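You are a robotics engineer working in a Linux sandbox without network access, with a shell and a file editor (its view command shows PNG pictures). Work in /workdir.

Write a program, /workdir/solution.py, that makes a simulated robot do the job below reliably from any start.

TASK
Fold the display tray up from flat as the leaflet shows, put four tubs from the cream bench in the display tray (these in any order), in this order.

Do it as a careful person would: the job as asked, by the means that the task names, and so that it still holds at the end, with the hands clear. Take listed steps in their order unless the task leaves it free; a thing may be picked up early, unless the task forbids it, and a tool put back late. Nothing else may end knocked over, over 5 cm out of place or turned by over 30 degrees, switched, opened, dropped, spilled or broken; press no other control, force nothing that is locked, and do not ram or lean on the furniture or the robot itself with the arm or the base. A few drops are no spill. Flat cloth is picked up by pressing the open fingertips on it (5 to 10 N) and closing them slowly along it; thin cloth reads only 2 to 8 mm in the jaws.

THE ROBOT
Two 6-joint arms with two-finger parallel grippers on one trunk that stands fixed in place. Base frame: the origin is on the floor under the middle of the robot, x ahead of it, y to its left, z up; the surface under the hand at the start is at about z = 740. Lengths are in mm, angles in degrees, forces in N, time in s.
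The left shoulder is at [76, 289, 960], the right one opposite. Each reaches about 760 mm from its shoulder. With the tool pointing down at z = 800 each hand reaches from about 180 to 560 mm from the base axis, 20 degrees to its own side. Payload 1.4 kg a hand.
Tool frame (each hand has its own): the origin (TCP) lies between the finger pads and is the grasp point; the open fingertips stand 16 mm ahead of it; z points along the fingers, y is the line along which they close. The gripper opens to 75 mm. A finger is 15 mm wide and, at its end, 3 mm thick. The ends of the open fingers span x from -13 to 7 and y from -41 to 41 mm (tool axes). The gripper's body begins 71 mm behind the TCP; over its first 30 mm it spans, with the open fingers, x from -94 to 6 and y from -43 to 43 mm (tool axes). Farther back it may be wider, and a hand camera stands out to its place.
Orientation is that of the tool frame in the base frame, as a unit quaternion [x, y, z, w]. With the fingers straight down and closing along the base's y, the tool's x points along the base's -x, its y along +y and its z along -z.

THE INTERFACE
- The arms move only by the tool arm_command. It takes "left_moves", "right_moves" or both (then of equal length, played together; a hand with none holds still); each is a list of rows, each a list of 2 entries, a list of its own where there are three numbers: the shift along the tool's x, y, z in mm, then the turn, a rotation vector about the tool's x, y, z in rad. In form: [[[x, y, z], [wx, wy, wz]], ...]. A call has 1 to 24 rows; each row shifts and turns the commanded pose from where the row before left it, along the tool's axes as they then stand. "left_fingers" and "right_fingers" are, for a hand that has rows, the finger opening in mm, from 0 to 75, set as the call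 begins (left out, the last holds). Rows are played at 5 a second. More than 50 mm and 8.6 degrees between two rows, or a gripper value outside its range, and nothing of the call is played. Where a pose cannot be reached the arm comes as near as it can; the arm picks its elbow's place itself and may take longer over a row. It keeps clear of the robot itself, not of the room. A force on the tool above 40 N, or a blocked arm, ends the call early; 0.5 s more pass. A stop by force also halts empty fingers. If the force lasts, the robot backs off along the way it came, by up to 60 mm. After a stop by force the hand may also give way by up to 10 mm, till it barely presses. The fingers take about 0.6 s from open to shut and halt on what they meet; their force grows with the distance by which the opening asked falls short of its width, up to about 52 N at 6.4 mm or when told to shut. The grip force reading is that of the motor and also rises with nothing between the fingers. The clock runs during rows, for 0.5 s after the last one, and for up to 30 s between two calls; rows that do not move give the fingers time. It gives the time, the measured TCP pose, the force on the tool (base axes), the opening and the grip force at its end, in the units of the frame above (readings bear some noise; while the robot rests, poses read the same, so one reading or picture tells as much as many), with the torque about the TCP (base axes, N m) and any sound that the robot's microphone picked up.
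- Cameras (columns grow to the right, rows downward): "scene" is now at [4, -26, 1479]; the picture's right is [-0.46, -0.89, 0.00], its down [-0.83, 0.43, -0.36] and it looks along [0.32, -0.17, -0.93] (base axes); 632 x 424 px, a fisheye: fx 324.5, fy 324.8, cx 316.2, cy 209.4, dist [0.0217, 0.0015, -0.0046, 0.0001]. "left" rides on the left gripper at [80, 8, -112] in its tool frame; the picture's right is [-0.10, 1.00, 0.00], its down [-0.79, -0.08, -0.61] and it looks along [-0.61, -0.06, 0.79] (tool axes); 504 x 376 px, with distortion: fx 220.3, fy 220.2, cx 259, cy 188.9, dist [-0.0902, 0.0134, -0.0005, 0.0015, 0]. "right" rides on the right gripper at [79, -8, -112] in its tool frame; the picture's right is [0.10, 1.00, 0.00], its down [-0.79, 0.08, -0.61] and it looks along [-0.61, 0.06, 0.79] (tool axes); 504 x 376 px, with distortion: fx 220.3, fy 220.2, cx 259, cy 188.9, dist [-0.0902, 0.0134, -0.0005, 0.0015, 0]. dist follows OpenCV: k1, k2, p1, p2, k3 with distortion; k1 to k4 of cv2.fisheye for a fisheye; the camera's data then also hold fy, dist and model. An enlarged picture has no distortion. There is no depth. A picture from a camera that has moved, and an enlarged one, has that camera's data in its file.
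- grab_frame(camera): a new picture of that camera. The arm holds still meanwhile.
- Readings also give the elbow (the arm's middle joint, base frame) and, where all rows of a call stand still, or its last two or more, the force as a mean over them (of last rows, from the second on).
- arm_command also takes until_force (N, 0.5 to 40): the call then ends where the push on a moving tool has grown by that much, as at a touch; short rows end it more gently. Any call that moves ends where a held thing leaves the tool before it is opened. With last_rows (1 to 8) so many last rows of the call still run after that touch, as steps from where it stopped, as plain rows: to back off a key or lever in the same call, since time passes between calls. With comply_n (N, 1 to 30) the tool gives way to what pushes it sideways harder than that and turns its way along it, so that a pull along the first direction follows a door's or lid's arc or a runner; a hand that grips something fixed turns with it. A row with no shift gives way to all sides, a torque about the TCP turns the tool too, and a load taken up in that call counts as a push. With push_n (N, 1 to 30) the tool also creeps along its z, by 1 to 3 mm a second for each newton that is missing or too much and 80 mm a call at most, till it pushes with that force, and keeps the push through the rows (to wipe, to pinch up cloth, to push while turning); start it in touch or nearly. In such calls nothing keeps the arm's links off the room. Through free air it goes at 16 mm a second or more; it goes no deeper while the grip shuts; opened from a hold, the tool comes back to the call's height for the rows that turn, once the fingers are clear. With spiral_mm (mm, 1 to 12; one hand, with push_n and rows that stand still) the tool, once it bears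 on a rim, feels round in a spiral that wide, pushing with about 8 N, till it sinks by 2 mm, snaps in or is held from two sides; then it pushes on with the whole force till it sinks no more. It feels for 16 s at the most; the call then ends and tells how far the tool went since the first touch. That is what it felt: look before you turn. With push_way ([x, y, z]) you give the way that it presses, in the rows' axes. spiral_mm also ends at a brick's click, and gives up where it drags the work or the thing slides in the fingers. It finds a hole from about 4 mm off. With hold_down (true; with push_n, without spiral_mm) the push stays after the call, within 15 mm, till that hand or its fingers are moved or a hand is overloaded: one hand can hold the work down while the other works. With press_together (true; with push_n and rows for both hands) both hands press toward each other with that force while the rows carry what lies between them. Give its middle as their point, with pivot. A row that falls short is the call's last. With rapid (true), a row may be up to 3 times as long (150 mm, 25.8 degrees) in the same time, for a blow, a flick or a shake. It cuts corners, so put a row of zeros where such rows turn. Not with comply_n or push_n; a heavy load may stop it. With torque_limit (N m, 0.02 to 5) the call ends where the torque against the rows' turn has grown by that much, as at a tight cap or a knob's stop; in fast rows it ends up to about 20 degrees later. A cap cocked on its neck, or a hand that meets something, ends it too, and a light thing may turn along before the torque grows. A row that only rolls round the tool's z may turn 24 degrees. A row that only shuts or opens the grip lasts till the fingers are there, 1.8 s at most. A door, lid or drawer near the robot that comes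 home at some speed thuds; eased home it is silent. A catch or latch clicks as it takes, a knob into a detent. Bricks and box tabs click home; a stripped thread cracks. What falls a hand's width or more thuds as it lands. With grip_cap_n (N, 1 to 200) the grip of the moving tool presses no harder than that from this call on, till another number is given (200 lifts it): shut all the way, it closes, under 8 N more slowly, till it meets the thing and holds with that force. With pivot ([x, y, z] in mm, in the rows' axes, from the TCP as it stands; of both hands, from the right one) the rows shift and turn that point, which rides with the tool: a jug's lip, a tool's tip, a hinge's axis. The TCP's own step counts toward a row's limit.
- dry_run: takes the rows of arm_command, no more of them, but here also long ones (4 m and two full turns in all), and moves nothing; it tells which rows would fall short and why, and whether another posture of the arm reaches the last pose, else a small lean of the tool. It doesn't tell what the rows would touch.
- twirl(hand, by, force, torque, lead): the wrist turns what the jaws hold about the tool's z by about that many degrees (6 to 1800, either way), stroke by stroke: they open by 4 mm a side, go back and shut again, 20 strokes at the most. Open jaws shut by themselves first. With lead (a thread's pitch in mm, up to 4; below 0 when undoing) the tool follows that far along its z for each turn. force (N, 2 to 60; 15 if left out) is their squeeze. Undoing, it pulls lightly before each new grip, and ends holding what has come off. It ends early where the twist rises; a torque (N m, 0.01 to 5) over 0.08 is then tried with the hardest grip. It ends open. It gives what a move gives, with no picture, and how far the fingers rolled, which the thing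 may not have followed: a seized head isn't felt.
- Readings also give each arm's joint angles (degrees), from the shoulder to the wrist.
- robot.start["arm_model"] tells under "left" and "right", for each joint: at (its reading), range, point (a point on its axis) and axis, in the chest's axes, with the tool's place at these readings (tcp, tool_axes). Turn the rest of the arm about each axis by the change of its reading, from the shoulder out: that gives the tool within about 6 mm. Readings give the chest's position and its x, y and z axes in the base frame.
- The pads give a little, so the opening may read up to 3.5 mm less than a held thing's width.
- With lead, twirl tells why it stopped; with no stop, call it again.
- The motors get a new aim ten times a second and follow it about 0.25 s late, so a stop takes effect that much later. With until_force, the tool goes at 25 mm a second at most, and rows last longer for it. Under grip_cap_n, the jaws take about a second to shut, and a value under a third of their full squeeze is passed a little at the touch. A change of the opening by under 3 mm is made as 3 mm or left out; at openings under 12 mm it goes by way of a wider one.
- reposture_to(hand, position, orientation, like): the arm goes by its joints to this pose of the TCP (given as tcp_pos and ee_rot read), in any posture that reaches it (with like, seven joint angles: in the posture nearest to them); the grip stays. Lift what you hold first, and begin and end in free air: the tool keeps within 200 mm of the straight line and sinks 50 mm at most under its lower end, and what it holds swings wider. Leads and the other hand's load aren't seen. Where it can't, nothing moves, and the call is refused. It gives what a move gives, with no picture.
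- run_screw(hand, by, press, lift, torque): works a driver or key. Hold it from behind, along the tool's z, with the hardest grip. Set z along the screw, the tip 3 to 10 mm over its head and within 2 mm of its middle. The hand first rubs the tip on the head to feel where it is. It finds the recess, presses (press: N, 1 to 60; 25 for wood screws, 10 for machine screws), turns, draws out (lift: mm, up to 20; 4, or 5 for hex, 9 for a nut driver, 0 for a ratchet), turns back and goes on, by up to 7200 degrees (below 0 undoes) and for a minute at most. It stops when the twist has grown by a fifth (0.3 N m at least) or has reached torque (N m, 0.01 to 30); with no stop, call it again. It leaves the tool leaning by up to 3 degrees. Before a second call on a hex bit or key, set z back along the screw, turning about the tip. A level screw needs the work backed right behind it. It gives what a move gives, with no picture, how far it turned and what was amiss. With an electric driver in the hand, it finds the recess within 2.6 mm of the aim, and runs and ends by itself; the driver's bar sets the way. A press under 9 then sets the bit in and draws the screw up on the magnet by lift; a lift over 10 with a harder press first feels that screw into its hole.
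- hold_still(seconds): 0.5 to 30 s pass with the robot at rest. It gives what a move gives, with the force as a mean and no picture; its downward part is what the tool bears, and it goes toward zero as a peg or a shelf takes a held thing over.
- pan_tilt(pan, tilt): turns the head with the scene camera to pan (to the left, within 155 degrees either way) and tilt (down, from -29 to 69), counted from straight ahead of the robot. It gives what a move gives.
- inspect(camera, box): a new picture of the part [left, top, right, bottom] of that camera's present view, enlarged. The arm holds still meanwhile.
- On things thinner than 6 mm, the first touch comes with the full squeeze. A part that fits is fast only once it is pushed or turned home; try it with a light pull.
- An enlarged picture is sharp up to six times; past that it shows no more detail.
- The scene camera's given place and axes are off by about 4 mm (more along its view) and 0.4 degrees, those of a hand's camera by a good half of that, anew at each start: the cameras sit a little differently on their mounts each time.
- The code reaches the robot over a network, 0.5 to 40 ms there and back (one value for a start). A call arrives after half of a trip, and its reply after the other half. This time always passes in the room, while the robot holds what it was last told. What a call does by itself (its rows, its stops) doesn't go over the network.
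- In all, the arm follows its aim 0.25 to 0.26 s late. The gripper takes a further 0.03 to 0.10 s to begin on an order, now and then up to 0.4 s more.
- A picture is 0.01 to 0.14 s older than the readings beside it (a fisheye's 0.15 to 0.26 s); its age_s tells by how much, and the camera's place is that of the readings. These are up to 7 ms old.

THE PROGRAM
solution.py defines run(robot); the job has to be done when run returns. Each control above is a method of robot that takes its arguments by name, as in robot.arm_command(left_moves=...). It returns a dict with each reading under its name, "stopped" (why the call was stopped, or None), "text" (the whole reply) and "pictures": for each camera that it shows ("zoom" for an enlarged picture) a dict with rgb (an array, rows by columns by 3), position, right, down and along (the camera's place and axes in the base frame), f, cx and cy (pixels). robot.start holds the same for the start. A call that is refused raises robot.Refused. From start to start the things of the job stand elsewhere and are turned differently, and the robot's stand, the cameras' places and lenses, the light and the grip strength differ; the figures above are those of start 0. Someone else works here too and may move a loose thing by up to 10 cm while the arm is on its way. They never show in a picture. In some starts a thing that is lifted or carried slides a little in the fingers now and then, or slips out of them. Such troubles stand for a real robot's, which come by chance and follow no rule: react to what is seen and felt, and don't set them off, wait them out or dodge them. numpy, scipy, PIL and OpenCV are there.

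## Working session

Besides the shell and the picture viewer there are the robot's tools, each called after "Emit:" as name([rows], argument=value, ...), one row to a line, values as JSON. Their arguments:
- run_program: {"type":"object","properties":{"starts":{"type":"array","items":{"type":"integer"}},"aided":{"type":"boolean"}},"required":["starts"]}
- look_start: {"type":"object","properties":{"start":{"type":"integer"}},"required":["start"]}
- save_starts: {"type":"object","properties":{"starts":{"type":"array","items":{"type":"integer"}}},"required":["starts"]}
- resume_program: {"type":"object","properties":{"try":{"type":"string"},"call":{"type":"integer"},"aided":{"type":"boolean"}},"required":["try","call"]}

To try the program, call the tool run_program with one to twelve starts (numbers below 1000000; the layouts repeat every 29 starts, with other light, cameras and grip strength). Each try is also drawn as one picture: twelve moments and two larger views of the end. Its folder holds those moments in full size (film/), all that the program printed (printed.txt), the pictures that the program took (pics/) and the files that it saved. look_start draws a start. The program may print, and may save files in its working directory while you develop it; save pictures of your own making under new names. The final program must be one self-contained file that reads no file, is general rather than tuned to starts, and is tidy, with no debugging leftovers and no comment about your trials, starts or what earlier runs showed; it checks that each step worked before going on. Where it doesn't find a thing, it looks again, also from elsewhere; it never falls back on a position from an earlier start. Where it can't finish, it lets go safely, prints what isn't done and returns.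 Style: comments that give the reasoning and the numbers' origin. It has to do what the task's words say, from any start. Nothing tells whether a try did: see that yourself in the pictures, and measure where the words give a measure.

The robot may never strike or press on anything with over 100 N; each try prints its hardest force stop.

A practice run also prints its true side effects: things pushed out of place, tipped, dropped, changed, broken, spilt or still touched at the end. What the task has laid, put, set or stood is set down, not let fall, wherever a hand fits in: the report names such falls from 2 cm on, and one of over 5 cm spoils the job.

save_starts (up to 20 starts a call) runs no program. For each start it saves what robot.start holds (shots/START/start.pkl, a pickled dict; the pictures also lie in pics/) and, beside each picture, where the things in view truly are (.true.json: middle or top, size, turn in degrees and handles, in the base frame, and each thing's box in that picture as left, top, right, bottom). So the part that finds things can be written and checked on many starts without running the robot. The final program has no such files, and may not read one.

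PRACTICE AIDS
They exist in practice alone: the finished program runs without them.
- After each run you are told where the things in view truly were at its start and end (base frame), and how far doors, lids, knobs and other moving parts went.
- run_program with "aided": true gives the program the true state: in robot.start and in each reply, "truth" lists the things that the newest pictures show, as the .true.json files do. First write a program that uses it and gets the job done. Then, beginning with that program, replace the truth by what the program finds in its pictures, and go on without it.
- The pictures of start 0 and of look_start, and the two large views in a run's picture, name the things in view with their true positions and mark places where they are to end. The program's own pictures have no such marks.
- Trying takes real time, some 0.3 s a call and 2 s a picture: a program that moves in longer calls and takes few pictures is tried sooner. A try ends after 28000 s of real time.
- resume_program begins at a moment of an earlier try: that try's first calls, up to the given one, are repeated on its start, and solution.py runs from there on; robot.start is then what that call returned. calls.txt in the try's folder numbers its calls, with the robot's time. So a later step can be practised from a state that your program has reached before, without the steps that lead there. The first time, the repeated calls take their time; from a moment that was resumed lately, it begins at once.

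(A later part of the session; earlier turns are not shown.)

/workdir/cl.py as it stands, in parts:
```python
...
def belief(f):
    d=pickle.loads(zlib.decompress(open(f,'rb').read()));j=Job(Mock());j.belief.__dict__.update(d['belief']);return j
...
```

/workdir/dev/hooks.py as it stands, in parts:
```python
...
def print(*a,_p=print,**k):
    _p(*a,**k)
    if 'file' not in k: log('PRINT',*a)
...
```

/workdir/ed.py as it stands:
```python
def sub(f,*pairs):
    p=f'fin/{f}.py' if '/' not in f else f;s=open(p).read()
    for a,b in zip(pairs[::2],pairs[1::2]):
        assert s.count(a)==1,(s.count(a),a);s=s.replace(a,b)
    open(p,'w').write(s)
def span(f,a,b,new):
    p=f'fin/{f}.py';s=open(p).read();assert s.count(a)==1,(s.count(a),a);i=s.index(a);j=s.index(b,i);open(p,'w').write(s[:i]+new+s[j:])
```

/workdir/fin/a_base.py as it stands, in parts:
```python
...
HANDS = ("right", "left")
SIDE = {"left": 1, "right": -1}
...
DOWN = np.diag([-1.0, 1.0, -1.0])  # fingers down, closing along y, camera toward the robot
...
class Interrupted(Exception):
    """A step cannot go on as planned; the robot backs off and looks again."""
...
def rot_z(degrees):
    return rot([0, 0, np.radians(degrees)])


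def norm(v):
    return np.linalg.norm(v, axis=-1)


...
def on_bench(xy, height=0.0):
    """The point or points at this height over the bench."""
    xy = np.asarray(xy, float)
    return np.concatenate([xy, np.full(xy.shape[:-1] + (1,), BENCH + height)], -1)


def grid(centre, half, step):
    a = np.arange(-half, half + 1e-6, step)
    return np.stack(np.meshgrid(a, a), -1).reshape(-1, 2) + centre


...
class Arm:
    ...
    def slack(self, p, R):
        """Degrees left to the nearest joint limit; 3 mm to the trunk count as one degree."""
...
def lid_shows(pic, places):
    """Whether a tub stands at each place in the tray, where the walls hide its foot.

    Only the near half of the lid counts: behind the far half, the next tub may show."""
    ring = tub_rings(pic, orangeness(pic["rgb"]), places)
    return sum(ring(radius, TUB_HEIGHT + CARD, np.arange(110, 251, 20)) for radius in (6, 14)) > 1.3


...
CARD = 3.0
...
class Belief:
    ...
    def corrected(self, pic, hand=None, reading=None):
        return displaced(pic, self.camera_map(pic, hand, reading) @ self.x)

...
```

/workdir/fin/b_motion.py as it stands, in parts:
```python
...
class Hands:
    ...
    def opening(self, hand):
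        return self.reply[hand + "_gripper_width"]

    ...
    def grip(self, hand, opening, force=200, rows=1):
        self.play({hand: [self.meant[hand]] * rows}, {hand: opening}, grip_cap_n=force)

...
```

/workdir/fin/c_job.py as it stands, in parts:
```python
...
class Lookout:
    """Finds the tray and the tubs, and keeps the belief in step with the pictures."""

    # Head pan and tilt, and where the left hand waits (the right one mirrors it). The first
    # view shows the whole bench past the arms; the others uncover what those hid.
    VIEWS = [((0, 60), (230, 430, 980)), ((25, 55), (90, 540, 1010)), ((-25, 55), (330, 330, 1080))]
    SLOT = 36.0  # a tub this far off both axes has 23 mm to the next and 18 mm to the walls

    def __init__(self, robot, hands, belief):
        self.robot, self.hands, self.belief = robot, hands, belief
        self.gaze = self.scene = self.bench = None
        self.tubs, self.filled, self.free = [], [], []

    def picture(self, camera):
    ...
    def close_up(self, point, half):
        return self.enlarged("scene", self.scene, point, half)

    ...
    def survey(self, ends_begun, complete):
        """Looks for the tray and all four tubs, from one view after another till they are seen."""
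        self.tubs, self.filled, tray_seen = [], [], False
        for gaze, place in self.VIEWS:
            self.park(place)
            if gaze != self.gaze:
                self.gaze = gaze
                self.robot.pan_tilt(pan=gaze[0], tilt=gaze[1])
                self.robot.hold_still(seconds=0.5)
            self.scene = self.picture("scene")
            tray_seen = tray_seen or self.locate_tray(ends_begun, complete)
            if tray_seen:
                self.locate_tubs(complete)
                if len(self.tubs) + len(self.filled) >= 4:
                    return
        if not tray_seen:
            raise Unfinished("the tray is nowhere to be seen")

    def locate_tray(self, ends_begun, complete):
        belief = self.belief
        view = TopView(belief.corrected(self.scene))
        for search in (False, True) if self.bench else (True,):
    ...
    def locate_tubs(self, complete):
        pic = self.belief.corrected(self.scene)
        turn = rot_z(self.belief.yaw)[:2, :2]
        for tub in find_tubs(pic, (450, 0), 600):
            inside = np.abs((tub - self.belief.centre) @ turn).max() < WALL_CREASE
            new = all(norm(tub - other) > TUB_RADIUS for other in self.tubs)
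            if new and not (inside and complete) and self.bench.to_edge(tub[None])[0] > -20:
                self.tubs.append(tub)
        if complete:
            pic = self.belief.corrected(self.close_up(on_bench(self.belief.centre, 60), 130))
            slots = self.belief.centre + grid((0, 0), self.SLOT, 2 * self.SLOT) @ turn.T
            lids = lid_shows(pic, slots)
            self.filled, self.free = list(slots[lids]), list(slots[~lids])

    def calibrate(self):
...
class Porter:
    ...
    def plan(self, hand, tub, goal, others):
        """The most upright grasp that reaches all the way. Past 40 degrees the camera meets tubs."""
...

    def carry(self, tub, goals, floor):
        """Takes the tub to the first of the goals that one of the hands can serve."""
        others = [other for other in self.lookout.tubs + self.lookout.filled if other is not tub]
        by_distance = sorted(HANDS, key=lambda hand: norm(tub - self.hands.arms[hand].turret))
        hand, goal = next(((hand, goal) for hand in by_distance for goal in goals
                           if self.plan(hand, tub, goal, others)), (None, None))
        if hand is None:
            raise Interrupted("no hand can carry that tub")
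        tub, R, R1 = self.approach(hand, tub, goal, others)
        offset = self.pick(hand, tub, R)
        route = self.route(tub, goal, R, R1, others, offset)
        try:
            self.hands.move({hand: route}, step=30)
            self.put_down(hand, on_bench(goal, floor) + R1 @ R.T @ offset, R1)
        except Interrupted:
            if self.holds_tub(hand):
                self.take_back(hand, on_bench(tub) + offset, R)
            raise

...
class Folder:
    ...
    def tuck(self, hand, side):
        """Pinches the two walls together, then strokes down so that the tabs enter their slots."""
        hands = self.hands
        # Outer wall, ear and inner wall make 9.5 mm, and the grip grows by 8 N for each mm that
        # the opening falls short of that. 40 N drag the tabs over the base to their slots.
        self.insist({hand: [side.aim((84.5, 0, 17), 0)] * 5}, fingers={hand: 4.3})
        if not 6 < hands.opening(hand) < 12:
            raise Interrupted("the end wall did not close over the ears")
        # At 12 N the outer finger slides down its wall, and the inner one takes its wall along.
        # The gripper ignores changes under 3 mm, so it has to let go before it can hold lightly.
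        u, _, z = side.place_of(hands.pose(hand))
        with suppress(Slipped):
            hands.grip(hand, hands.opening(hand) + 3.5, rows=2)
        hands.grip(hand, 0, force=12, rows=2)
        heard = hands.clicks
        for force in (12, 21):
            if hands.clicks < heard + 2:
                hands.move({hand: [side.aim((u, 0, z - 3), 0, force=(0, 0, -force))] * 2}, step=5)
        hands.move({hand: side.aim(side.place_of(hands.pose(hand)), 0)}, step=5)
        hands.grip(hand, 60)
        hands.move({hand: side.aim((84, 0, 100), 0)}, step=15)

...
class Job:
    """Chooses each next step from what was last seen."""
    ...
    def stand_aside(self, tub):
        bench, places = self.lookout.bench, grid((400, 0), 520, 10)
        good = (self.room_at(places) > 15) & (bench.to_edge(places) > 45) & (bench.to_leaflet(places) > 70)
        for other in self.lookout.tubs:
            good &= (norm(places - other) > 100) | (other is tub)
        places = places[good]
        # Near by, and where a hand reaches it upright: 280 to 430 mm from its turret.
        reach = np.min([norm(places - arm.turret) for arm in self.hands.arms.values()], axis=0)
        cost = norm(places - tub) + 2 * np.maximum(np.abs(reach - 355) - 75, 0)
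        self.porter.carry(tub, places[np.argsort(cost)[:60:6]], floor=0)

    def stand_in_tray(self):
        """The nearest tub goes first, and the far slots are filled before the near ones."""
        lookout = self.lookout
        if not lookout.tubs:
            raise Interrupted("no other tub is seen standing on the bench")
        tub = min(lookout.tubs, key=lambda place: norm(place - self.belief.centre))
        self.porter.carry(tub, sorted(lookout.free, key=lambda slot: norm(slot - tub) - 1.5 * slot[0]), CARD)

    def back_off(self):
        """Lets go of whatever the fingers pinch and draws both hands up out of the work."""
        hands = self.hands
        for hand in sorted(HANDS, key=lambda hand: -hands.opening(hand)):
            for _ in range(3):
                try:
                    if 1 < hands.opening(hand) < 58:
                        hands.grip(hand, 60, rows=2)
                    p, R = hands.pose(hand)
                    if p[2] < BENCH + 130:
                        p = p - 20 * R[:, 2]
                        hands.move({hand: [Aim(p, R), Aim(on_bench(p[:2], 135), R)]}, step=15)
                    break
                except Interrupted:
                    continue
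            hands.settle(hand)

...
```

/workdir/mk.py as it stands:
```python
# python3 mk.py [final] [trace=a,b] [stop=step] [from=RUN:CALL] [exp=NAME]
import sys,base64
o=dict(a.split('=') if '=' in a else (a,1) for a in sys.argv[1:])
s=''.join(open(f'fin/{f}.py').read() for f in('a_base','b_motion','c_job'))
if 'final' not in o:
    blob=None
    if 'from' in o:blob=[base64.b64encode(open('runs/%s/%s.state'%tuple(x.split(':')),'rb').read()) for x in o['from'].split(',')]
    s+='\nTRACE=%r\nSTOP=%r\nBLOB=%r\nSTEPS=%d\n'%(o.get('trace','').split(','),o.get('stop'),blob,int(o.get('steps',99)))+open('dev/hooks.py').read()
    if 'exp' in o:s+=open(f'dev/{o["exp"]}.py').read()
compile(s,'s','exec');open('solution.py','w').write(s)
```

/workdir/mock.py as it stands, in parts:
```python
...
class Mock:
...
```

```bash
cd /workdir && sed -n 330,742p fin/a_base.py
```

```text
    def depth(self, mask):
        return cv2.distanceTransform(mask, cv2.DIST_L2, 5) * self.view.CELL

    def to_edge(self, xy):
        return sample(self.edge, self.view.cells(xy), -100)

    def to_leaflet(self, xy):
        return sample(self.leaflet, self.view.cells(xy), -100)


# ---------------------------------------------------------------- the tubs

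TUB_RADIUS, TUB_HEIGHT = 24.5, 80.0


def tub_rings(pic, orange, places):
    """A function that gives the orange share of a ring round an upright tub at each place.

    The ring's angles count from the tub's far side, as seen from the camera."""
    away = places - pic["position"][:2]
    azimuth = np.arctan2(away[:, 1], away[:, 0])[:, None]

    def ring(radius, height, angles):
        a = azimuth + np.radians(angles)
        points = on_bench(places[:, None] + radius * np.stack([np.cos(a), np.sin(a)], -1), height)
        # What lies outside the picture speaks neither for nor against a tub.
        return np.where(in_view(pic, points), sample(orange, project(pic, points), 0.3), 0.3).mean(1)

    return ring


def tub_fit(pic, orange, places, margin):
    """Near 1 where orange ends at the lid's far rim and at the near side of the foot."""
    ring = tub_rings(pic, orange, places)
    far, near = np.arange(-90, 91, 15), np.arange(120, 241, 15)
    lid = ring(TUB_RADIUS - margin, TUB_HEIGHT, far) - ring(TUB_RADIUS + margin, TUB_HEIGHT, far)
    foot = ring(TUB_RADIUS - margin, 14, near) - ring(TUB_RADIUS + margin, 0, near)
    inside = np.minimum(ring(TUB_RADIUS / 2, TUB_HEIGHT, np.arange(0, 360, 45)),
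                        ring(TUB_RADIUS - margin, TUB_HEIGHT, near))
    return 0.55 * lid + 0.25 * foot + 0.2 * inside


def find_tubs(pic, centre, half):
    """Places of the upright tubs within a square."""
    orange = orangeness(pic["rgb"])
    places = grid(centre, half, 4)
    places = places[sample(orange, project(pic, on_bench(places, TUB_HEIGHT))) > 0.2]
    fit = tub_fit(pic, orange, places, 4.5) if len(places) else np.zeros(1)
    tubs = []
    while fit.max() > 0.55:
        rough = places[fit.argmax()]
        near = grid(rough, 5, 0.5)
        fine = tub_fit(pic, orange, near, 2.5)
        tubs.append(np.average(near, axis=0, weights=np.maximum(fine - fine.max() + 0.03, 0)))
        fit[norm(places - rough) < 42] = 0
    return tubs


def lid_shows(pic, places):
    """Whether a tub stands at each place in the tray, where the walls hide its foot.

    Only the near half of the lid counts: behind the far half, the next tub may show."""
    ring = tub_rings(pic, orangeness(pic["rgb"]), places)
    return sum(ring(radius, TUB_HEIGHT + CARD, np.arange(110, 251, 20)) for radius in (6, 14)) > 1.3


# ---------------------------------------------------------------- the blank

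# The tray's frame has X along the long walls, Y across them, and its origin under the base's
# middle. Sizes are those of the blank's outline and creases as the cameras show them.
CARD = 3.0
WALL_CREASE, EAR_CREASE, END_CREASE = 81.5, 85.0, 88.3
WALL = 48.0    # height of every wall
FLAP = 100.7   # outer wall, top strip and inner wall together
Panel = namedtuple("Panel", "parent pivot axis outline")


def lay_out_panels():
    def box(x0, x1, y0, y1):
        return [(x0, -y0), (x1, -y1), (x1, y1), (x0, y0)]

    panels = {"base": Panel(None, None, None, box(-END_CREASE, END_CREASE, *[WALL_CREASE] * 2))}
    wall = [(-85.3, WALL_CREASE), (85.3, WALL_CREASE), (85.3, 129.5), (-85.3, 129.5)]
    ear = [(85, 84), (158, 84), (162.2, 88), (162.2, 112), (137, 124.2), (85, 127.6)]
    for sy in (-1, 1):
        panels["wall", sy] = Panel("base", (0, WALL_CREASE * sy, CARD / 2), (sy, 0, 0),
                                   np.multiply(wall, (1, sy)))
        for sx in (-1, 1):
            panels["ear", sy, sx] = Panel(("wall", sy), (EAR_CREASE * sx, 0, CARD / 2), (0, -sx, 0),
                                          np.multiply(ear, (sx, sy)))
    for sx in (-1, 1):
        parent = "base"
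        for name, *size in (("outer", END_CREASE, 136.3, 82.8, 82.8),
                            ("top", 136.3, 143.1, 78.6, 78.6), ("inner", 143.1, 189, 78.6, 76.1)):
            panels[name, sx] = Panel(parent, (size[0] * sx, 0, CARD / 2), (0, -sx, 0),
                                     np.multiply(box(*size), (sx, 1)))
            parent = (name, sx)
    return panels


def outline_samples(outline):
    """Points every 5 mm round a panel, and the outline's direction there; the tabs are left out."""
    corners = np.c_[outline, np.zeros(len(outline))]
    points, tangents = [], []
    for a, b in zip(corners, np.roll(corners, -1, 0)):
        count = int(norm(b - a) / 5)
        for i in range(count):
            p = a + (b - a) * (i + 0.5) / count
            if not (abs(p[0]) > 188 and 24 < abs(p[1]) < 62):
                points.append(p)
                tangents.append(unit(b - a))
    return np.array(points), np.array(tangents)


PANELS = lay_out_panels()
HINGES = list(PANELS)[1:]
SAMPLES = {name: outline_samples(panel.outline) for name, panel in PANELS.items()}


def panel_frames(state):
    """Pose of each panel for a tray state: x, y, yaw and the hinge angles, in radians."""
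    frames = {"base": (rot(UP * state[2]), on_bench(state[:2]))}
    for name, angle in zip(HINGES, state[3:]):
        panel = PANELS[name]
        R, t = frames[panel.parent]
        M = rot(np.multiply(panel.axis, angle))
        frames[name] = (R @ M, R @ (panel.pivot - M @ panel.pivot) + t)
    return frames


def panel_edges(state):
    """For each panel, its outline on the lower face and on the upper face, and the direction."""
    edges = []
    for name, (R, t) in panel_frames(state).items():
        points, tangents = SAMPLES[name]
        lower = points @ R.T + t
        edges.append(np.array([lower, lower + CARD * R[:, 2], tangents @ R.T]))
    return edges


def panel_bodies(state):
    return [np.vstack(edge[:2]) for edge in panel_edges(state)]


def normals(pic, points, tangents):
    """Unit normals of the outline in the picture, and the pixels per mm along it."""
    d = project(pic, points + tangents) - project(pic, points)
    scale = norm(d) + 1e-9
    return np.c_[d[:, 1], -d[:, 0]] / scale[:, None], scale


def silhouette(pic, state):
    """The outline samples on the tray's silhouette: face, index, pixel and outward normal."""
    mask = np.zeros(pic["rgb"].shape[:2], "u1")
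    for body in panel_bodies(state):
        body = body[in_view(pic, body)]
        if len(body) > 2:
            fill_hull(mask, project(pic, body))
    lower, upper, tangents = np.concatenate(panel_edges(state), axis=1)
    a, b = project(pic, lower), project(pic, upper)
    across, scale = normals(pic, lower, tangents)
    usable = in_view(pic, lower) & (scale > 0.25 * pic["f"] / norm(lower - pic["position"]))
    parts = []
    for normal in (across, -across):
        face = (((b - a) * normal).sum(1) > 0).astype(int)
        pixels = np.where(face[:, None], b, a)
        free = [sample(mask, pixels + k * normal, 1, order=0) == 0 for k in (2, 5)]
        keep = np.flatnonzero(usable & free[0] & free[1])
        parts.append((face[keep], keep, pixels[keep], normal[keep]))
    return [np.concatenate(pair) for pair in zip(*parts)]


def find_edges(red, teal, pixels, normal, reach):
    """Along each normal, the steepest rise in red that has teal before it and none after."""
    steps = np.arange(-reach - 4, reach + 4.01, 0.5)
    line = pixels[:, None] + steps[:, None] * normal[:, None]
    r, t = sample(red, line, np.nan), sample(teal, line, np.nan)
    steps = steps[8:-8]
    rise = np.nan_to_num(r[:, 10:-6] - r[:, 6:-10])
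    valid = (t[:, :-16] > 0.07) & (t[:, 16:] < 0.04) & (r[:, 16:] > r[:, :-16] + 25)
    score = np.where(valid, rise, 0) * (1 - 0.5 * np.abs(steps) / reach)
    i, j = np.arange(len(pixels)), score.argmax(1).clip(1, len(steps) - 2)
    a, b, c = rise[i, j - 1], rise[i, j], rise[i, j + 1]
    peak = steps[j] + 0.5 * np.clip(0.5 * (a - c) / np.minimum(a - 2 * b + c, -1e-6), -1, 1)
    return pixels + normal * peak[:, None], score[i, j] > 10


def cut_edge_fit(pic, teal, state, name):
    """How well the tan top edge of a wall or an ear shows where this state puts it (0 to 1)."""
    points, tangents = SAMPLES[name]
    top = np.abs(points[:, 1]) > 113
    top &= np.abs(points[:, 0]) > 100 if name[0] == "ear" else np.abs(points[:, 0]) < 80
    R, t = panel_frames(state)[name]
    points = (points[top] + UP * CARD / 2) @ R.T + t
    step = normals(pic, points, tangents[top] @ R.T)[0]
    step *= (pic["f"] / norm(points - pic["position"]))[:, None]
    pixels = project(pic, points)
    on, beside = ([sample(teal, pixels + mm * step, 0.05) for mm in offsets]
                  for offsets in ((-1, 0, 1), (-4.5, 4.5)))
    return np.mean((np.min(on, 0) < 0.06) & (np.max(beside, 0) > 0.09))


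def find_fingertips(pic, expected):
    """Pixels of the two dark fingertips, which point up the picture, or None."""
    grey = cv2.GaussianBlur(pic["rgb"][..., 1].astype("f4"), (0, 0), 0.8)
    mm = pic["f"] / 150  # the tips are 150 mm from the camera
    tips = []
    for u, v in expected:
        x0, y0 = max(int(u - 9 * mm), 0), max(int(v - 9 * mm), 0)
        patch = grey[y0:int(v + 14 * mm), x0:int(u + 9 * mm)]
        ground = np.percentile(patch[:int(3 * mm)], 20)
        finger = np.percentile(patch[-int(4 * mm):], 15)
        if ground < finger + 35:
            return None
        _, labels, stats, _ = cv2.connectedComponentsWithStats(
            (patch < (ground + finger) / 2).astype("u1"))
        rows, columns = np.nonzero(labels == 1 + stats[1:, cv2.CC_STAT_AREA].argmax())
        if rows.min() < 2:
            return None
        tips.append([x0 + columns[rows < rows.min() + 1.5 * mm].mean(), y0 + rows.min() - 0.5])
    return np.array(tips)


class Belief:
    """One Kalman filter over the errors of the arms and cameras and the state of the tray.

    The hands truly lie several degrees off their readings, which is over 10 mm at the
    fingertips, and a 3 mm edge has to be met. So each arm has, in this order: six joint
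    offsets, six joint sags per N m, its base's error and its camera's error."""

    ARM = {"left": np.arange(0, 24), "right": np.arange(24, 48)}
    SCENE, TRAY = np.arange(48, 54), np.arange(54, 69)
    PLAY = np.arange(69, 75)  # what the model leaves out: new for each picture
    SIZE = 75

    def __init__(self, arms):
        self.arms = arms
        rad = np.radians
        arm = np.r_[rad([1, 2, 2, 2.5, 1, 2.5]), rad([0.01, 0.15, 0.15, 0.5, 0.5, 0.3]),
                    2, 2, 2, rad([0.4] * 3), 1.5, 1.5, 3, rad([0.25] * 3)]
        spread = np.r_[arm, arm, 3, 3, 5, rad([0.4] * 3), 50, 50, 0.3, [1e-4] * 12, [1] * 6]
        self.x, self.P = np.zeros(self.SIZE), np.diag(spread ** 2)

    @property
    def tray(self):
        return self.x[self.TRAY]

    @property
    def centre(self):
        return self.tray[:2]

    @property
    def yaw(self):
        return np.degrees(self.tray[2])

    def hinge(self, *name):
        return np.degrees(self.tray[3 + HINGES.index(name)])

    def reset(self, index, value, spread):
        self.P[index, :] = self.P[:, index] = 0
        self.P[index, index] = np.square(spread)
        self.x[index] = value

    def set_pose(self, centre, yaw, spread):
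        """Forgets the tray's pose; a spread in mm stands for 0.4 degrees per mm as well."""
        self.reset(self.TRAY[:3], [*centre, np.radians(yaw)], [spread, spread, spread * 0.007])

    def set_hinge(self, name, degrees, spread=3):
        self.reset(self.TRAY[3 + HINGES.index(name)], np.radians(degrees), np.radians(spread))

    def hand_map(self, hand, p, R):
        """The matrix that turns the state into the hand's error (shift, turn) at this reading."""
        arm, A = self.arms[hand], np.zeros((6, self.SIZE))
        q = arm.solve(p, R)
        if q is not None:
            J = arm.jacobian(q)
            A[:, self.ARM[hand][:18]] = np.c_[J, J * arm.gravity(q), carried_to(p - arm.points[0])]
        return A

    def true_pose(self, hand, p, R):
        error = self.hand_map(hand, p, R) @ self.x
        return p + error[:3], rot(error[3:]) @ R

    def reading_for(self, hand, p, R):
        """What the hand has to read in order to be truly at this pose."""
        reading = (p, R)
        for _ in range(2):
            error = self.hand_map(hand, *reading) @ self.x
            reading = (p - error[:3], rot(-error[3:]) @ R)
        return reading

    def camera_map(self, pic, hand=None, reading=None):
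        """The matrix that turns the state into the error of the scene camera or a hand's."""
        if hand is None:
            return np.eye(self.SIZE)[self.SCENE]
        self.reset(self.PLAY, 0, np.r_[[0.6] * 3, np.radians([0.25] * 3)])
        A = self.hand_map(hand, *reading)
        A[:, self.PLAY] = np.eye(6)
        A = carried_to(pic["position"] - reading[0]) @ A
        A[:, self.ARM[hand][18:]] = np.kron(np.eye(2), reading[1] @ MOUNT[hand])
        return A

    def corrected(self, pic, hand=None, reading=None):
        return displaced(pic, self.camera_map(pic, hand, reading) @ self.x)

    def see_fingertips(self, pic, hand, reading, opening):
        """Ties the hand's camera to its own fingertips (at x = 6 in the tool's frame)."""
        p, R = reading
        tips = np.array([p + R @ [6, g * (opening / 2 + 1.2), TIP] for g in (1, -1)])
        index, axes = self.ARM[hand][18:], np.kron(np.eye(2), R @ MOUNT[hand])

        def pixels(error):
            return project(displaced(pic, axes @ error), tips).ravel()

        expected = pixels(self.x[index])
        seen = find_fingertips(pic, expected.reshape(2, 2))
        if seen is None:
            return False
        J = np.zeros((4, self.SIZE))
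        J[:, index] = np.array([pixels(self.x[index] + d) - expected
                                for d in np.eye(6) * 1e-4]).T / 1e-4
        noise = np.eye(4) * (0.12 * pic["f"] / 150) ** 2
        gain = self.P @ J.T @ np.linalg.inv(J @ self.P @ J.T + noise)
        self.x = self.x + gain @ (seen.ravel() - expected)
        self.P = self.P - gain @ J @ self.P
        return True

    def see_tray(self, pic, hand=None, reading=None, least=0.35):
        """Fits the silhouette, coarse to fine. A fit is refused if less than the least share of
        the outline was found, or if it lies more than nine standard deviations off."""
        M = np.vstack([self.camera_map(pic, hand, reading), np.eye(self.SIZE)[self.TRAY]])
        prior, C = M @ self.x, M @ self.P @ M.T
        firmness, z = np.linalg.inv(C), prior
        red = cv2.GaussianBlur(pic["rgb"][..., 0].astype("f4"), (0, 0), 0.6)
        teal = tealness(pic["rgb"])
        mm = pic["f"] / (220 if hand else 900)  # pixels per mm at the usual distance
        for reach in (24, 24, 12, 6, 3, 3) if hand else (16, 12, 6, 3, 3):
            face, index, pixels, normal = silhouette(displaced(pic, z[:6]), z[6:])
            if len(index) < 20:
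                return False
            edge, found = find_edges(red, teal, pixels, normal, max(reach * mm, 3))

            def misfit(z):
                points = np.concatenate(panel_edges(z[6:]), axis=1)[face, index]
                return ((project(displaced(pic, z[:6]), points) - edge) * normal).sum(1)[found]

            r = misfit(z)
            J = np.zeros((len(r), len(z)))
            for j in np.flatnonzero(np.diag(C) > 4e-8):
                J[:, j] = (misfit(z + np.eye(len(z))[j] * 1e-4) - r) / 1e-4
            scale, dz = max(reach / 6, 0.6) * mm, np.zeros(len(z))
            for _ in range(5):
                # Cauchy weights shed what the hands hide; three neighbours count as one sample.
                weight = 1 / (3 * (scale ** 2 + (r + J @ dz) ** 2))
                H = (J.T * weight) @ J
                dz = -np.linalg.solve(H + firmness, (J.T * weight) @ r + firmness @ (z - prior))
            z, r = z + dz, r + J @ dz
        self.quality = (np.abs(r) < 1.5 * mm).sum() / len(index), (z - prior) @ firmness @ (z - prior)
        if self.quality[0] < least or self.quality[1] > 80:
            return False
        gain = self.P @ M.T @ firmness
        self.x = self.x + gain @ (z - prior)
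        P = self.P - gain @ (C - np.linalg.inv(H + firmness)) @ gain.T
        self.P = (P + P.T) / 2
        return True

    def search_tray(self, view):
        """Slides the tray's shape over the whole top view at every yaw, and takes the best."""
        evidence = np.where(view.teal, 1, -1).astype("f4")
        pad = 60  # cells: half the blank's diagonal and the walls' parallax
        evidence = cv2.copyMakeBorder(evidence, *[pad] * 4, cv2.BORDER_CONSTANT, value=-1)
        best = (0, None, None)
        middle = view.places.mean((0, 1))
        column, row = np.round(view.cells(middle)).astype(int)
        for yaw in self.yaw + np.arange(-90, 90, 4):
            mask = view.cover(panel_bodies(np.r_[middle, np.radians(yaw), self.tray[3:]]))
            shape = np.pad(mask, pad)[row:row + 2 * pad + 1, column:column + 2 * pad + 1]
            fit = cv2.matchTemplate(evidence, shape.astype("f4"), cv2.TM_CCORR) / shape.sum()
            if fit.max() > best[0]:
                best = (fit.max(), view.places[np.unravel_index(fit.argmax(), fit.shape)], yaw)
        if best[1] is not None:
            self.set_pose(best[1], best[2], 12)
        return best[1] is not None

    def classify_end(self, view, end):
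        """Tells by the teal that it shows whether an end is shut, half rolled or lying open."""
        names = [(part, end) for part in ("outer", "top", "inner")]
        shapes = [(90, 90, 90), (48, 50, 60), (48, 50, 15), *((angle, 3, 3) for angle in range(0, 61, 10))]
        evidence, scores = np.where(view.teal, 1, -1), []
        for shape in shapes:
            state = self.tray
            state[[3 + HINGES.index(name) for name in names]] = np.radians(shape)
            scores.append((evidence * view.cover(panel_bodies(state))).sum())
        # A half rolled end covers 350 cells more than a shut one, but may be seen edge-on with
        # only half of them teal. So a shut end must leave three quarters of them bare.
        scores[0] -= 175
        best = int(np.argmax(scores))
        for name, angle in zip(names, shapes[best]):
            self.set_hinge(name, angle, spread=6 if best else 1)

    def measure_hinge(self, pic, name, angles):
        """Takes for a wall or an ear the angle at which its top edge shows best."""
        teal, state, fits = tealness(pic["rgb"]), self.tray, []
        for angle in angles:
            state[3 + HINGES.index(name)] = np.radians(angle)
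            fits.append(cut_edge_fit(pic, teal, state, name))
        fits = np.array(fits)
        if fits.max() < 0.5:
            return False
        best = (np.abs(angles - angles[fits.argmax()]) < 10) & (fits > fits.max() - 0.15)
        self.set_hinge(name, angles[best].mean(), 2)
        return True
```

```bash
cd /workdir && python3 - <<'E'
from ed import *
sub('c_job','hands.grip(hand, hands.opening(hand) + 3.5, rows=2)','hands.grip(hand, hands.opening(hand) + 4.5, rows=3)')
span('c_job','    def carry(self, tub, goals, floor):','        tub, R, R1 = self.approach','''    def carry(self, wishes, floor):
        """Of the tubs and their goals, in the order wished, serves the first that a hand can."""
        for tub, goal in wishes:
            others = [other for other in self.lookout.tubs + self.lookout.filled if other is not tub]
            for hand in sorted(HANDS, key=lambda hand: norm(tub - self.hands.arms[hand].turret)):
                if self.plan(hand, tub, goal, others):
                    return self.transfer(hand, tub, goal, others, floor)
        raise Interrupted("no hand can carry a tub there")

    def transfer(self, hand, tub, goal, others, floor):
''')
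sub('c_job','self.porter.carry(tub, places[np.argsort(cost)[:60:6]], floor=0)','self.porter.carry([(tub, place) for place in places[np.argsort(cost)[:60:6]]], floor=0)')
span('c_job','        tub = min(lookout.tubs, key=lambda place: norm(place - self.belief.centre))','    def back_off','''        tubs = sorted(lookout.tubs, key=lambda place: norm(place - self.belief.centre))
        self.porter.carry([(tub, slot) for tub in tubs for slot in
                           sorted(lookout.free, key=lambda slot: norm(slot - tub) - 1.5 * slot[0])], CARD)

''')
E
sed -n '/def carry/,/def approach/p;/def stand_in_tray/,/def back_off/p' fin/c_job.py
cat > t1.py <<'E'
exec(open('mock.py').read().split("if __name__")[0])
m=Mock(3);j=Job(m)
for pl in [(230,430,980),(90,540,1010),(330,330,1080),(330,330,1020),(330,200,1000),(330,150,1000),(300,120,1000),(400,300,980),(380,560,980),(330,250,1020)]:
    print(pl,[round(j.hands.arms[h].slack(np.multiply(pl,[1.,SIDE[h],1]),DOWN),1) for h in HANDS])
E
python3 t1.py
```

```text
    def carry(self, wishes, floor):
        """Of the tubs and their goals, in the order wished, serves the first that a hand can."""
        for tub, goal in wishes:
            others = [other for other in self.lookout.tubs + self.lookout.filled if other is not tub]
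            for hand in sorted(HANDS, key=lambda hand: norm(tub - self.hands.arms[hand].turret)):
                if self.plan(hand, tub, goal, others):
                    return self.transfer(hand, tub, goal, others, floor)
        raise Interrupted("no hand can carry a tub there")

    def transfer(self, hand, tub, goal, others, floor):
        tub, R, R1 = self.approach(hand, tub, goal, others)
        offset = self.pick(hand, tub, R)
        route = self.route(tub, goal, R, R1, others, offset)
        try:
            self.hands.move({hand: route}, step=30)
            self.put_down(hand, on_bench(goal, floor) + R1 @ R.T @ offset, R1)
        except Interrupted:
            if self.holds_tub(hand):
                self.take_back(hand, on_bench(tub) + offset, R)
            raise

    def approach(self, hand, tub, goal, others):
    def stand_in_tray(self):
        """The nearest tub goes first, and the far slots are filled before the near ones."""
        lookout = self.lookout
        if not lookout.tubs:
            raise Interrupted("no other tub is seen standing on the bench")
        tubs = sorted(lookout.tubs, key=lambda place: norm(place - self.belief.centre))
        self.porter.carry([(tub, slot) for tub in tubs for slot in
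                           sorted(lookout.free, key=lambda slot: norm(slot - tub) - 1.5 * slot[0])], CARD)

    def back_off(self):
(230, 430, 980) [np.float64(12.5), np.float64(12.4)]
(90, 540, 1010) [np.float64(5.7), np.float64(5.7)]
(330, 330, 1080) [np.float64(-12.7), np.float64(-12.7)]
(330, 330, 1020) [np.float64(2.6), np.float64(2.6)]
(330, 200, 1000) [np.float64(6.6), np.float64(6.6)]
(330, 150, 1000) [np.float64(5.5), np.float64(5.5)]
(300, 120, 1000) [np.float64(6.3), np.float64(6.2)]
(400, 300, 980) [np.float64(6.9), np.float64(6.9)]
(380, 560, 980) [np.float64(-5.0), np.float64(-4.9)]
(330, 250, 1020) [np.float64(2.5), np.float64(2.5)]
```

```bash
cd /workdir && python3 - <<'E'
from ed import *
sub('c_job','((-25, 55), (330, 330, 1080))','((-25, 55), (330, 150, 1000))')
sub('c_job','''            tray_seen = tray_seen or self.locate_tray(ends_begun, complete)
            if tray_seen:
''','''            if not tray_seen:
                tray_seen = self.locate_tray(ends_begun, complete)
                if tray_seen and complete:
                    self.look_into_tray()
            if tray_seen:
''')
sub('c_job','''        if complete:
            pic = self.belief.corrected(self.close_up(on_bench(self.belief.centre, 60), 130))
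            slots = self.belief.centre + grid((0, 0), self.SLOT, 2 * self.SLOT) @ turn.T
            lids = lid_shows(pic, slots)
            self.filled, self.free = list(slots[lids]), list(slots[~lids])
''','''
    def look_into_tray(self):
        pic = self.belief.corrected(self.close_up(on_bench(self.belief.centre, 60), 130))
        slots = self.belief.centre + grid((0, 0), self.SLOT, 2 * self.SLOT) @ rot_z(self.belief.yaw)[:2, :2].T
        lids = lid_shows(pic, slots)
        self.filled, self.free = list(slots[lids]), list(slots[~lids])
''')
E
python3 mk.py; nproc
```

```text
2
```

Emit:
run_program(starts=[0,2,5,17,8,12,23,24,6,7,9,11], aided=true)

```text
start 0: the program ran to its end; ended at 482 s after 310 calls; force stops 0; side effects: none; picture: runs/057_start0/film.png
truly, at the start (base frame, mm): display tray middle [445.0, -40.0, 741.0], turned -149.0 degrees; tub middle [370.0, 202.0, 780.0], turned -117.0 degrees; display tray inside top [447.0, -44.0, 743.0], turned -149.0 degrees; tub middle [463.0, 236.0, 780.0], turned -112.0 degrees; tub middle [455.0, -337.0, 780.0], turned -94.0 degrees; tub middle [354.0, -423.0, 780.0], turned -101.0 degrees; display tray front wall middle [391.0, 50.0, 741.0], turned to 0.0 degrees (shut 90.0, open 0.0); display tray right front ear middle [288.0, -14.0, 741.0], turned to 0.0 degrees (shut 90.0, open 0.0); display tray right inner wall middle [302.0, -126.0, 741.0], turned to 0.0 degrees (shut 90.0, open 0.0); display tray right wall top middle [326.0, -112.0, 741.0], turned to 0.0 degrees (shut 90.0, open 0.0); display tray left front ear middle [496.0, 112.0, 741.0], turned to 0.0 degrees (shut 90.0, open 0.0); display tray right outer wall middle [349.0, -98.0, 741.0], turned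 to 0.0 degrees (shut 90.0, open 0.0); display tray right back ear middle [395.0, -192.0, 741.0], turned to 0.0 degrees (shut 90.0, open 0.0); display tray left outer wall middle [542.0, 17.0, 741.0], turned to 0.0 degrees (shut 90.0, open 0.0); display tray left wall top middle [565.0, 32.0, 741.0], turned to 0.0 degrees (shut 90.0, open 0.0); display tray back wall middle [500.0, -131.0, 741.0], turned to 0.0 degrees (shut 90.0, open 0.0)
truly, at the end (base frame, mm): display tray middle [433.0, -6.0, 741.0], turned -88.0 degrees; tub middle [395.0, 28.0, 783.0], turned -80.0 degrees; display tray inside top [437.0, -6.0, 743.0], turned -88.0 degrees; tub middle [467.0, 35.0, 783.0], turned -176.0 degrees; tub middle [466.0, -42.0, 783.0], turned -116.0 degrees; tub middle [396.0, -43.0, 783.0], turned -101.0 degrees; display tray right front ear middle [391.0, -92.0, 765.0], turned to 89.7 degrees (shut 90.0, open 0.0); display tray right wall top middle [436.0, -91.0, 790.0], turned to 88.4 degrees (shut 90.0, open 0.0); display tray left front ear middle [385.0, 78.0, 765.0], turned to 89.7 degrees (shut 90.0, open 0.0); display tray right outer wall middle [436.0, -94.0, 766.0], turned to 89.4 degrees (shut 90.0, open 0.0); display tray left wall top middle [430.0, 80.0, 790.0], turned to 88.4 degrees (shut 90.0, open 0.0)
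truly, parts that move: display tray front wall turns from 90 (shut) to 0 (open) degrees: 0 at the start, -0.1 to 161.2 on the way, 89.4 at the end; display tray right front ear turns from 90 (shut) to 0 (open) degrees: 0 at the start, -78.5 to 159.5 on the way, 89.7 at the end; display tray right inner wall turns from 90 (shut) to 0 (open) degrees: 0 at the start, 0 to 111.1 on the way, 90.8 at the end; display tray right wall top turns from 90 (shut) to 0 (open) degrees: 0 at the start, 0 to 99.6 on the way, 88.4 at the end; display tray left front ear turns from 90 (shut) to 0 (open) degrees: 0 at the start, -78.5 to 163.7 on the way, 89.7 at the end; display tray right outer wall turns from 90 (shut) to 0 (open) degrees: 0 at the start, 0 to 92.9 on the way, 89.4 at the end; display tray right back ear turns from 90 (shut) to 0 (open) degrees: 0 at the start, -78.3 to 160.5 on the way, 89.6 at the end; display tray left outer wall turns from 90 (shut) to 0 (open) degrees: 0 at the start, 0 to 90.5 on the way, 89.4 at the end
Done: the tray is folded and locked, and the four tubs stand in it.

start 2: the program ran to its end; ended at 589 s after 386 calls; force stops 0; side effects: none; picture: runs/057_start2/film.png
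truly, at the start (base frame, mm): display tray middle [519.0, 25.0, 741.0], turned 46.0 degrees; tub middle [547.0, -310.0, 780.0], turned -74.0 degrees; display tray inside top [517.0, 27.0, 743.0], turned 46.0 degrees; tub middle [434.0, 243.0, 780.0], turned -61.0 degrees; tub middle [401.0, -247.0, 780.0], turned -74.0 degrees; tub middle [461.0, 346.0, 780.0], turned -104.0 degrees; display tray left inner wall middle [404.0, -96.0, 741.0], turned to 0.0 degrees (shut 90.0, open 0.0); display tray left wall top middle [423.0, -76.0, 741.0], turned to 0.0 degrees (shut 90.0, open 0.0); display tray left back ear middle [360.0, 9.0, 741.0], turned to 0.0 degrees (shut 90.0, open 0.0); display tray back wall middle [443.0, 98.0, 741.0], turned to 0.0 degrees (shut 90.0, open 0.0); display tray left outer wall middle [442.0, -57.0, 741.0], turned to 0.0 degrees (shut 90.0, open 0.0); display tray left front ear middle [511.0, -135.0, 741.0], turned to 0.0 degrees (shut 90.0, open 0.0); display tray right back ear middle [528.0, 185.0, 741.0], turned to 0.0 degrees (shut 90.0, open 0.0); display tray front wall middle [596.0, -48.0, 741.0], turned to 0.0 degrees (shut 90.0, open 0.0); display tray right outer wall middle [597.0, 106.0, 741.0], turned to 0.0 degrees (shut 90.0, open 0.0); display tray right wall top middle [616.0, 126.0, 741.0], turned to 0.0 degrees (shut 90.0, open 0.0)
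truly, at the end (base frame, mm): display tray middle [445.0, -7.0, 741.0], turned 92.0 degrees; tub middle [480.0, 28.0, 783.0], turned -23.0 degrees; display tray inside top [441.0, -8.0, 743.0], turned 92.0 degrees; tub middle [480.0, -45.0, 783.0], turned -1.0 degrees; tub middle [408.0, -43.0, 783.0], turned -78.0 degrees; tub middle [405.0, 26.0, 783.0], turned -119.0 degrees; display tray left back ear middle [402.0, -94.0, 765.0], turned to 89.7 degrees (shut 90.0, open 0.0); display tray left wall top middle [447.0, -93.0, 790.0], turned to 86.2 degrees (shut 90.0, open 0.0); display tray right back ear middle [397.0, 76.0, 765.0], turned to 89.7 degrees (shut 90.0, open 0.0); display tray left outer wall middle [447.0, -96.0, 766.0], turned to 89.4 degrees (shut 90.0, open 0.0)
truly, parts that move: display tray left inner wall turns from 90 (shut) to 0 (open) degrees: 0 at the start, 0 to 112.5 on the way, 92.9 at the end; display tray left wall top turns from 90 (shut) to 0 (open) degrees: 0 at the start, 0 to 99.6 on the way, 86.2 at the end; display tray left back ear turns from 90 (shut) to 0 (open) degrees: 0 at the start, -78.7 to 158.6 on the way, 89.7 at the end; display tray back wall turns from 90 (shut) to 0 (open) degrees: 0 at the start, -0.1 to 161.2 on the way, 89.4 at the end; display tray left outer wall turns from 90 (shut) to 0 (open) degrees: 0 at the start, 0 to 92.8 on the way, 89.4 at the end; display tray left front ear turns from 90 (shut) to 0 (open) degrees: 0 at the start, -78 to 160.7 on the way, 89.6 at the end; display tray right back ear turns from 90 (shut) to 0 (open) degrees: 0 at the start, -78.7 to 163.1 on the way, 89.7 at the end; display tray front wall turns from 90 (shut) to 0 (open) degrees: 0 at the start, -0.1 to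 160.9 on the way, 89.4 at the end
Done: the tray is folded and locked, and the four tubs stand in it.

start 5: the program ran to its end; ended at 602 s after 392 calls; force stops 0; side effects: none; picture: runs/057_start5/film.png
truly, at the start (base frame, mm): display tray middle [507.0, -121.0, 741.0], turned 35.0 degrees; tub middle [538.0, 133.0, 780.0], turned -118.0 degrees; display tray inside top [504.0, -118.0, 743.0], turned 35.0 degrees; tub middle [652.0, 157.0, 780.0], turned -66.0 degrees; tub middle [528.0, -379.0, 780.0], turned -60.0 degrees; tub middle [403.0, -378.0, 780.0], turned -79.0 degrees; display tray left front ear middle [468.0, -277.0, 741.0], turned to 0.0 degrees (shut 90.0, open 0.0); display tray left inner wall middle [371.0, -218.0, 741.0], turned to 0.0 degrees (shut 90.0, open 0.0); display tray left wall top middle [393.0, -202.0, 741.0], turned to 0.0 degrees (shut 90.0, open 0.0)
truly, at the end (base frame, mm): display tray middle [435.0, -6.0, 741.0], turned 92.0 degrees; tub middle [394.0, 26.0, 783.0], turned 34.0 degrees; display tray inside top [431.0, -6.0, 743.0], turned 92.0 degrees; tub middle [471.0, -33.0, 783.0], turned -159.0 degrees; tub middle [465.0, 32.0, 783.0], turned -86.0 degrees; tub middle [396.0, -43.0, 783.0], turned -48.0 degrees; display tray left back ear middle [393.0, -92.0, 765.0], turned to 89.7 degrees (shut 90.0, open 0.0); display tray left wall top middle [438.0, -91.0, 790.0], turned to 84.1 degrees (shut 90.0, open 0.0); display tray left outer wall middle [438.0, -94.0, 766.0], turned to 89.4 degrees (shut 90.0, open 0.0); display tray right back ear middle [387.0, 78.0, 765.0], turned to 89.7 degrees (shut 90.0, open 0.0); display tray left inner wall middle [438.0, -87.0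, 767.0], turned to 95.0 degrees (shut 90.0, open 0.0); display tray right wall top middle [432.0, 79.0, 790.0], turned to 87.1 degrees (shut 90.0, open 0.0)
truly, parts that move: display tray left front ear turns from 90 (shut) to 0 (open) degrees: 0 at the start, -78.5 to 160.6 on the way, 89.6 at the end; display tray left inner wall turns from 90 (shut) to 0 (open) degrees: 0 at the start, 0 to 112.4 on the way, 95 at the end; display tray left wall top turns from 90 (shut) to 0 (open) degrees: 0 at the start, 0 to 99.6 on the way, 84.1 at the end; display tray left outer wall turns from 90 (shut) to 0 (open) degrees: 0 at the start, 0 to 92.6 on the way, 89.4 at the end; display tray left back ear turns from 90 (shut) to 0 (open) degrees: 0 at the start, -78.1 to 159.4 on the way, 89.7 at the end; display tray front wall turns from 90 (shut) to 0 (open) degrees: 0 at the start, -0.1 to 161.1 on the way, 89.4 at the end; display tray back wall turns from 90 (shut) to 0 (open) degrees: 0 at the start, -0.1 to 160.9 on the way, 89.3 at the end; display tray right outer wall turns from 90 (shut) to 0 (open) degrees: 0 at the start, 0 to 90.5 on the way, 89.4 at the end
Done: the tray is folded and locked, and the four tubs stand in it.

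start 17: the program ran to its end; ended at 495 s after 341 calls; force stops 4, the hardest at 40 N; side effects: none; picture: runs/057_start17/film.png
truly, at the start (base frame, mm): display tray middle [516.0, 101.0, 741.0], turned 123.0 degrees; tub middle [523.0, -199.0, 780.0], turned -52.0 degrees; display tray inside top [512.0, 99.0, 743.0], turned 123.0 degrees; tub middle [625.0, -159.0, 780.0], turned -12.0 degrees; tub middle [301.0, 40.0, 780.0], turned -56.0 degrees; tub middle [362.0, 317.0, 780.0], turned -43.0 degrees; display tray right inner wall middle [425.0, 241.0, 741.0], turned to 0.0 degrees (shut 90.0, open 0.0); display tray right back ear middle [362.0, 146.0, 741.0], turned to 0.0 degrees (shut 90.0, open 0.0); display tray right wall top middle [439.0, 218.0, 741.0], turned to 0.0 degrees (shut 90.0, open 0.0); display tray right outer wall middle [454.0, 195.0, 741.0], turned to 0.0 degrees (shut 90.0, open 0.0); display tray right front ear middle [537.0, 260.0, 741.0], turned to 0.0 degrees (shut 90.0, open 0.0); display tray back wall middle [427.0, 43.0, 741.0], turned to 0.0 degrees (shut 90.0, open 0.0); display tray front wall middle [604.0, 159.0, 741.0], turned to 0.0 degrees (shut 90.0, open 0.0); display tray left outer wall middle [577.0, 7.0, 741.0], turned to 0.0 degrees (shut 90.0, open 0.0); display tray left back ear middle [495.0, -58.0, 741.0], turned to 0.0 degrees (shut 90.0, open 0.0); display tray left wall top middle [592.0, -16.0, 741.0], turned to 0.0 degrees (shut 90.0, open 0.0)
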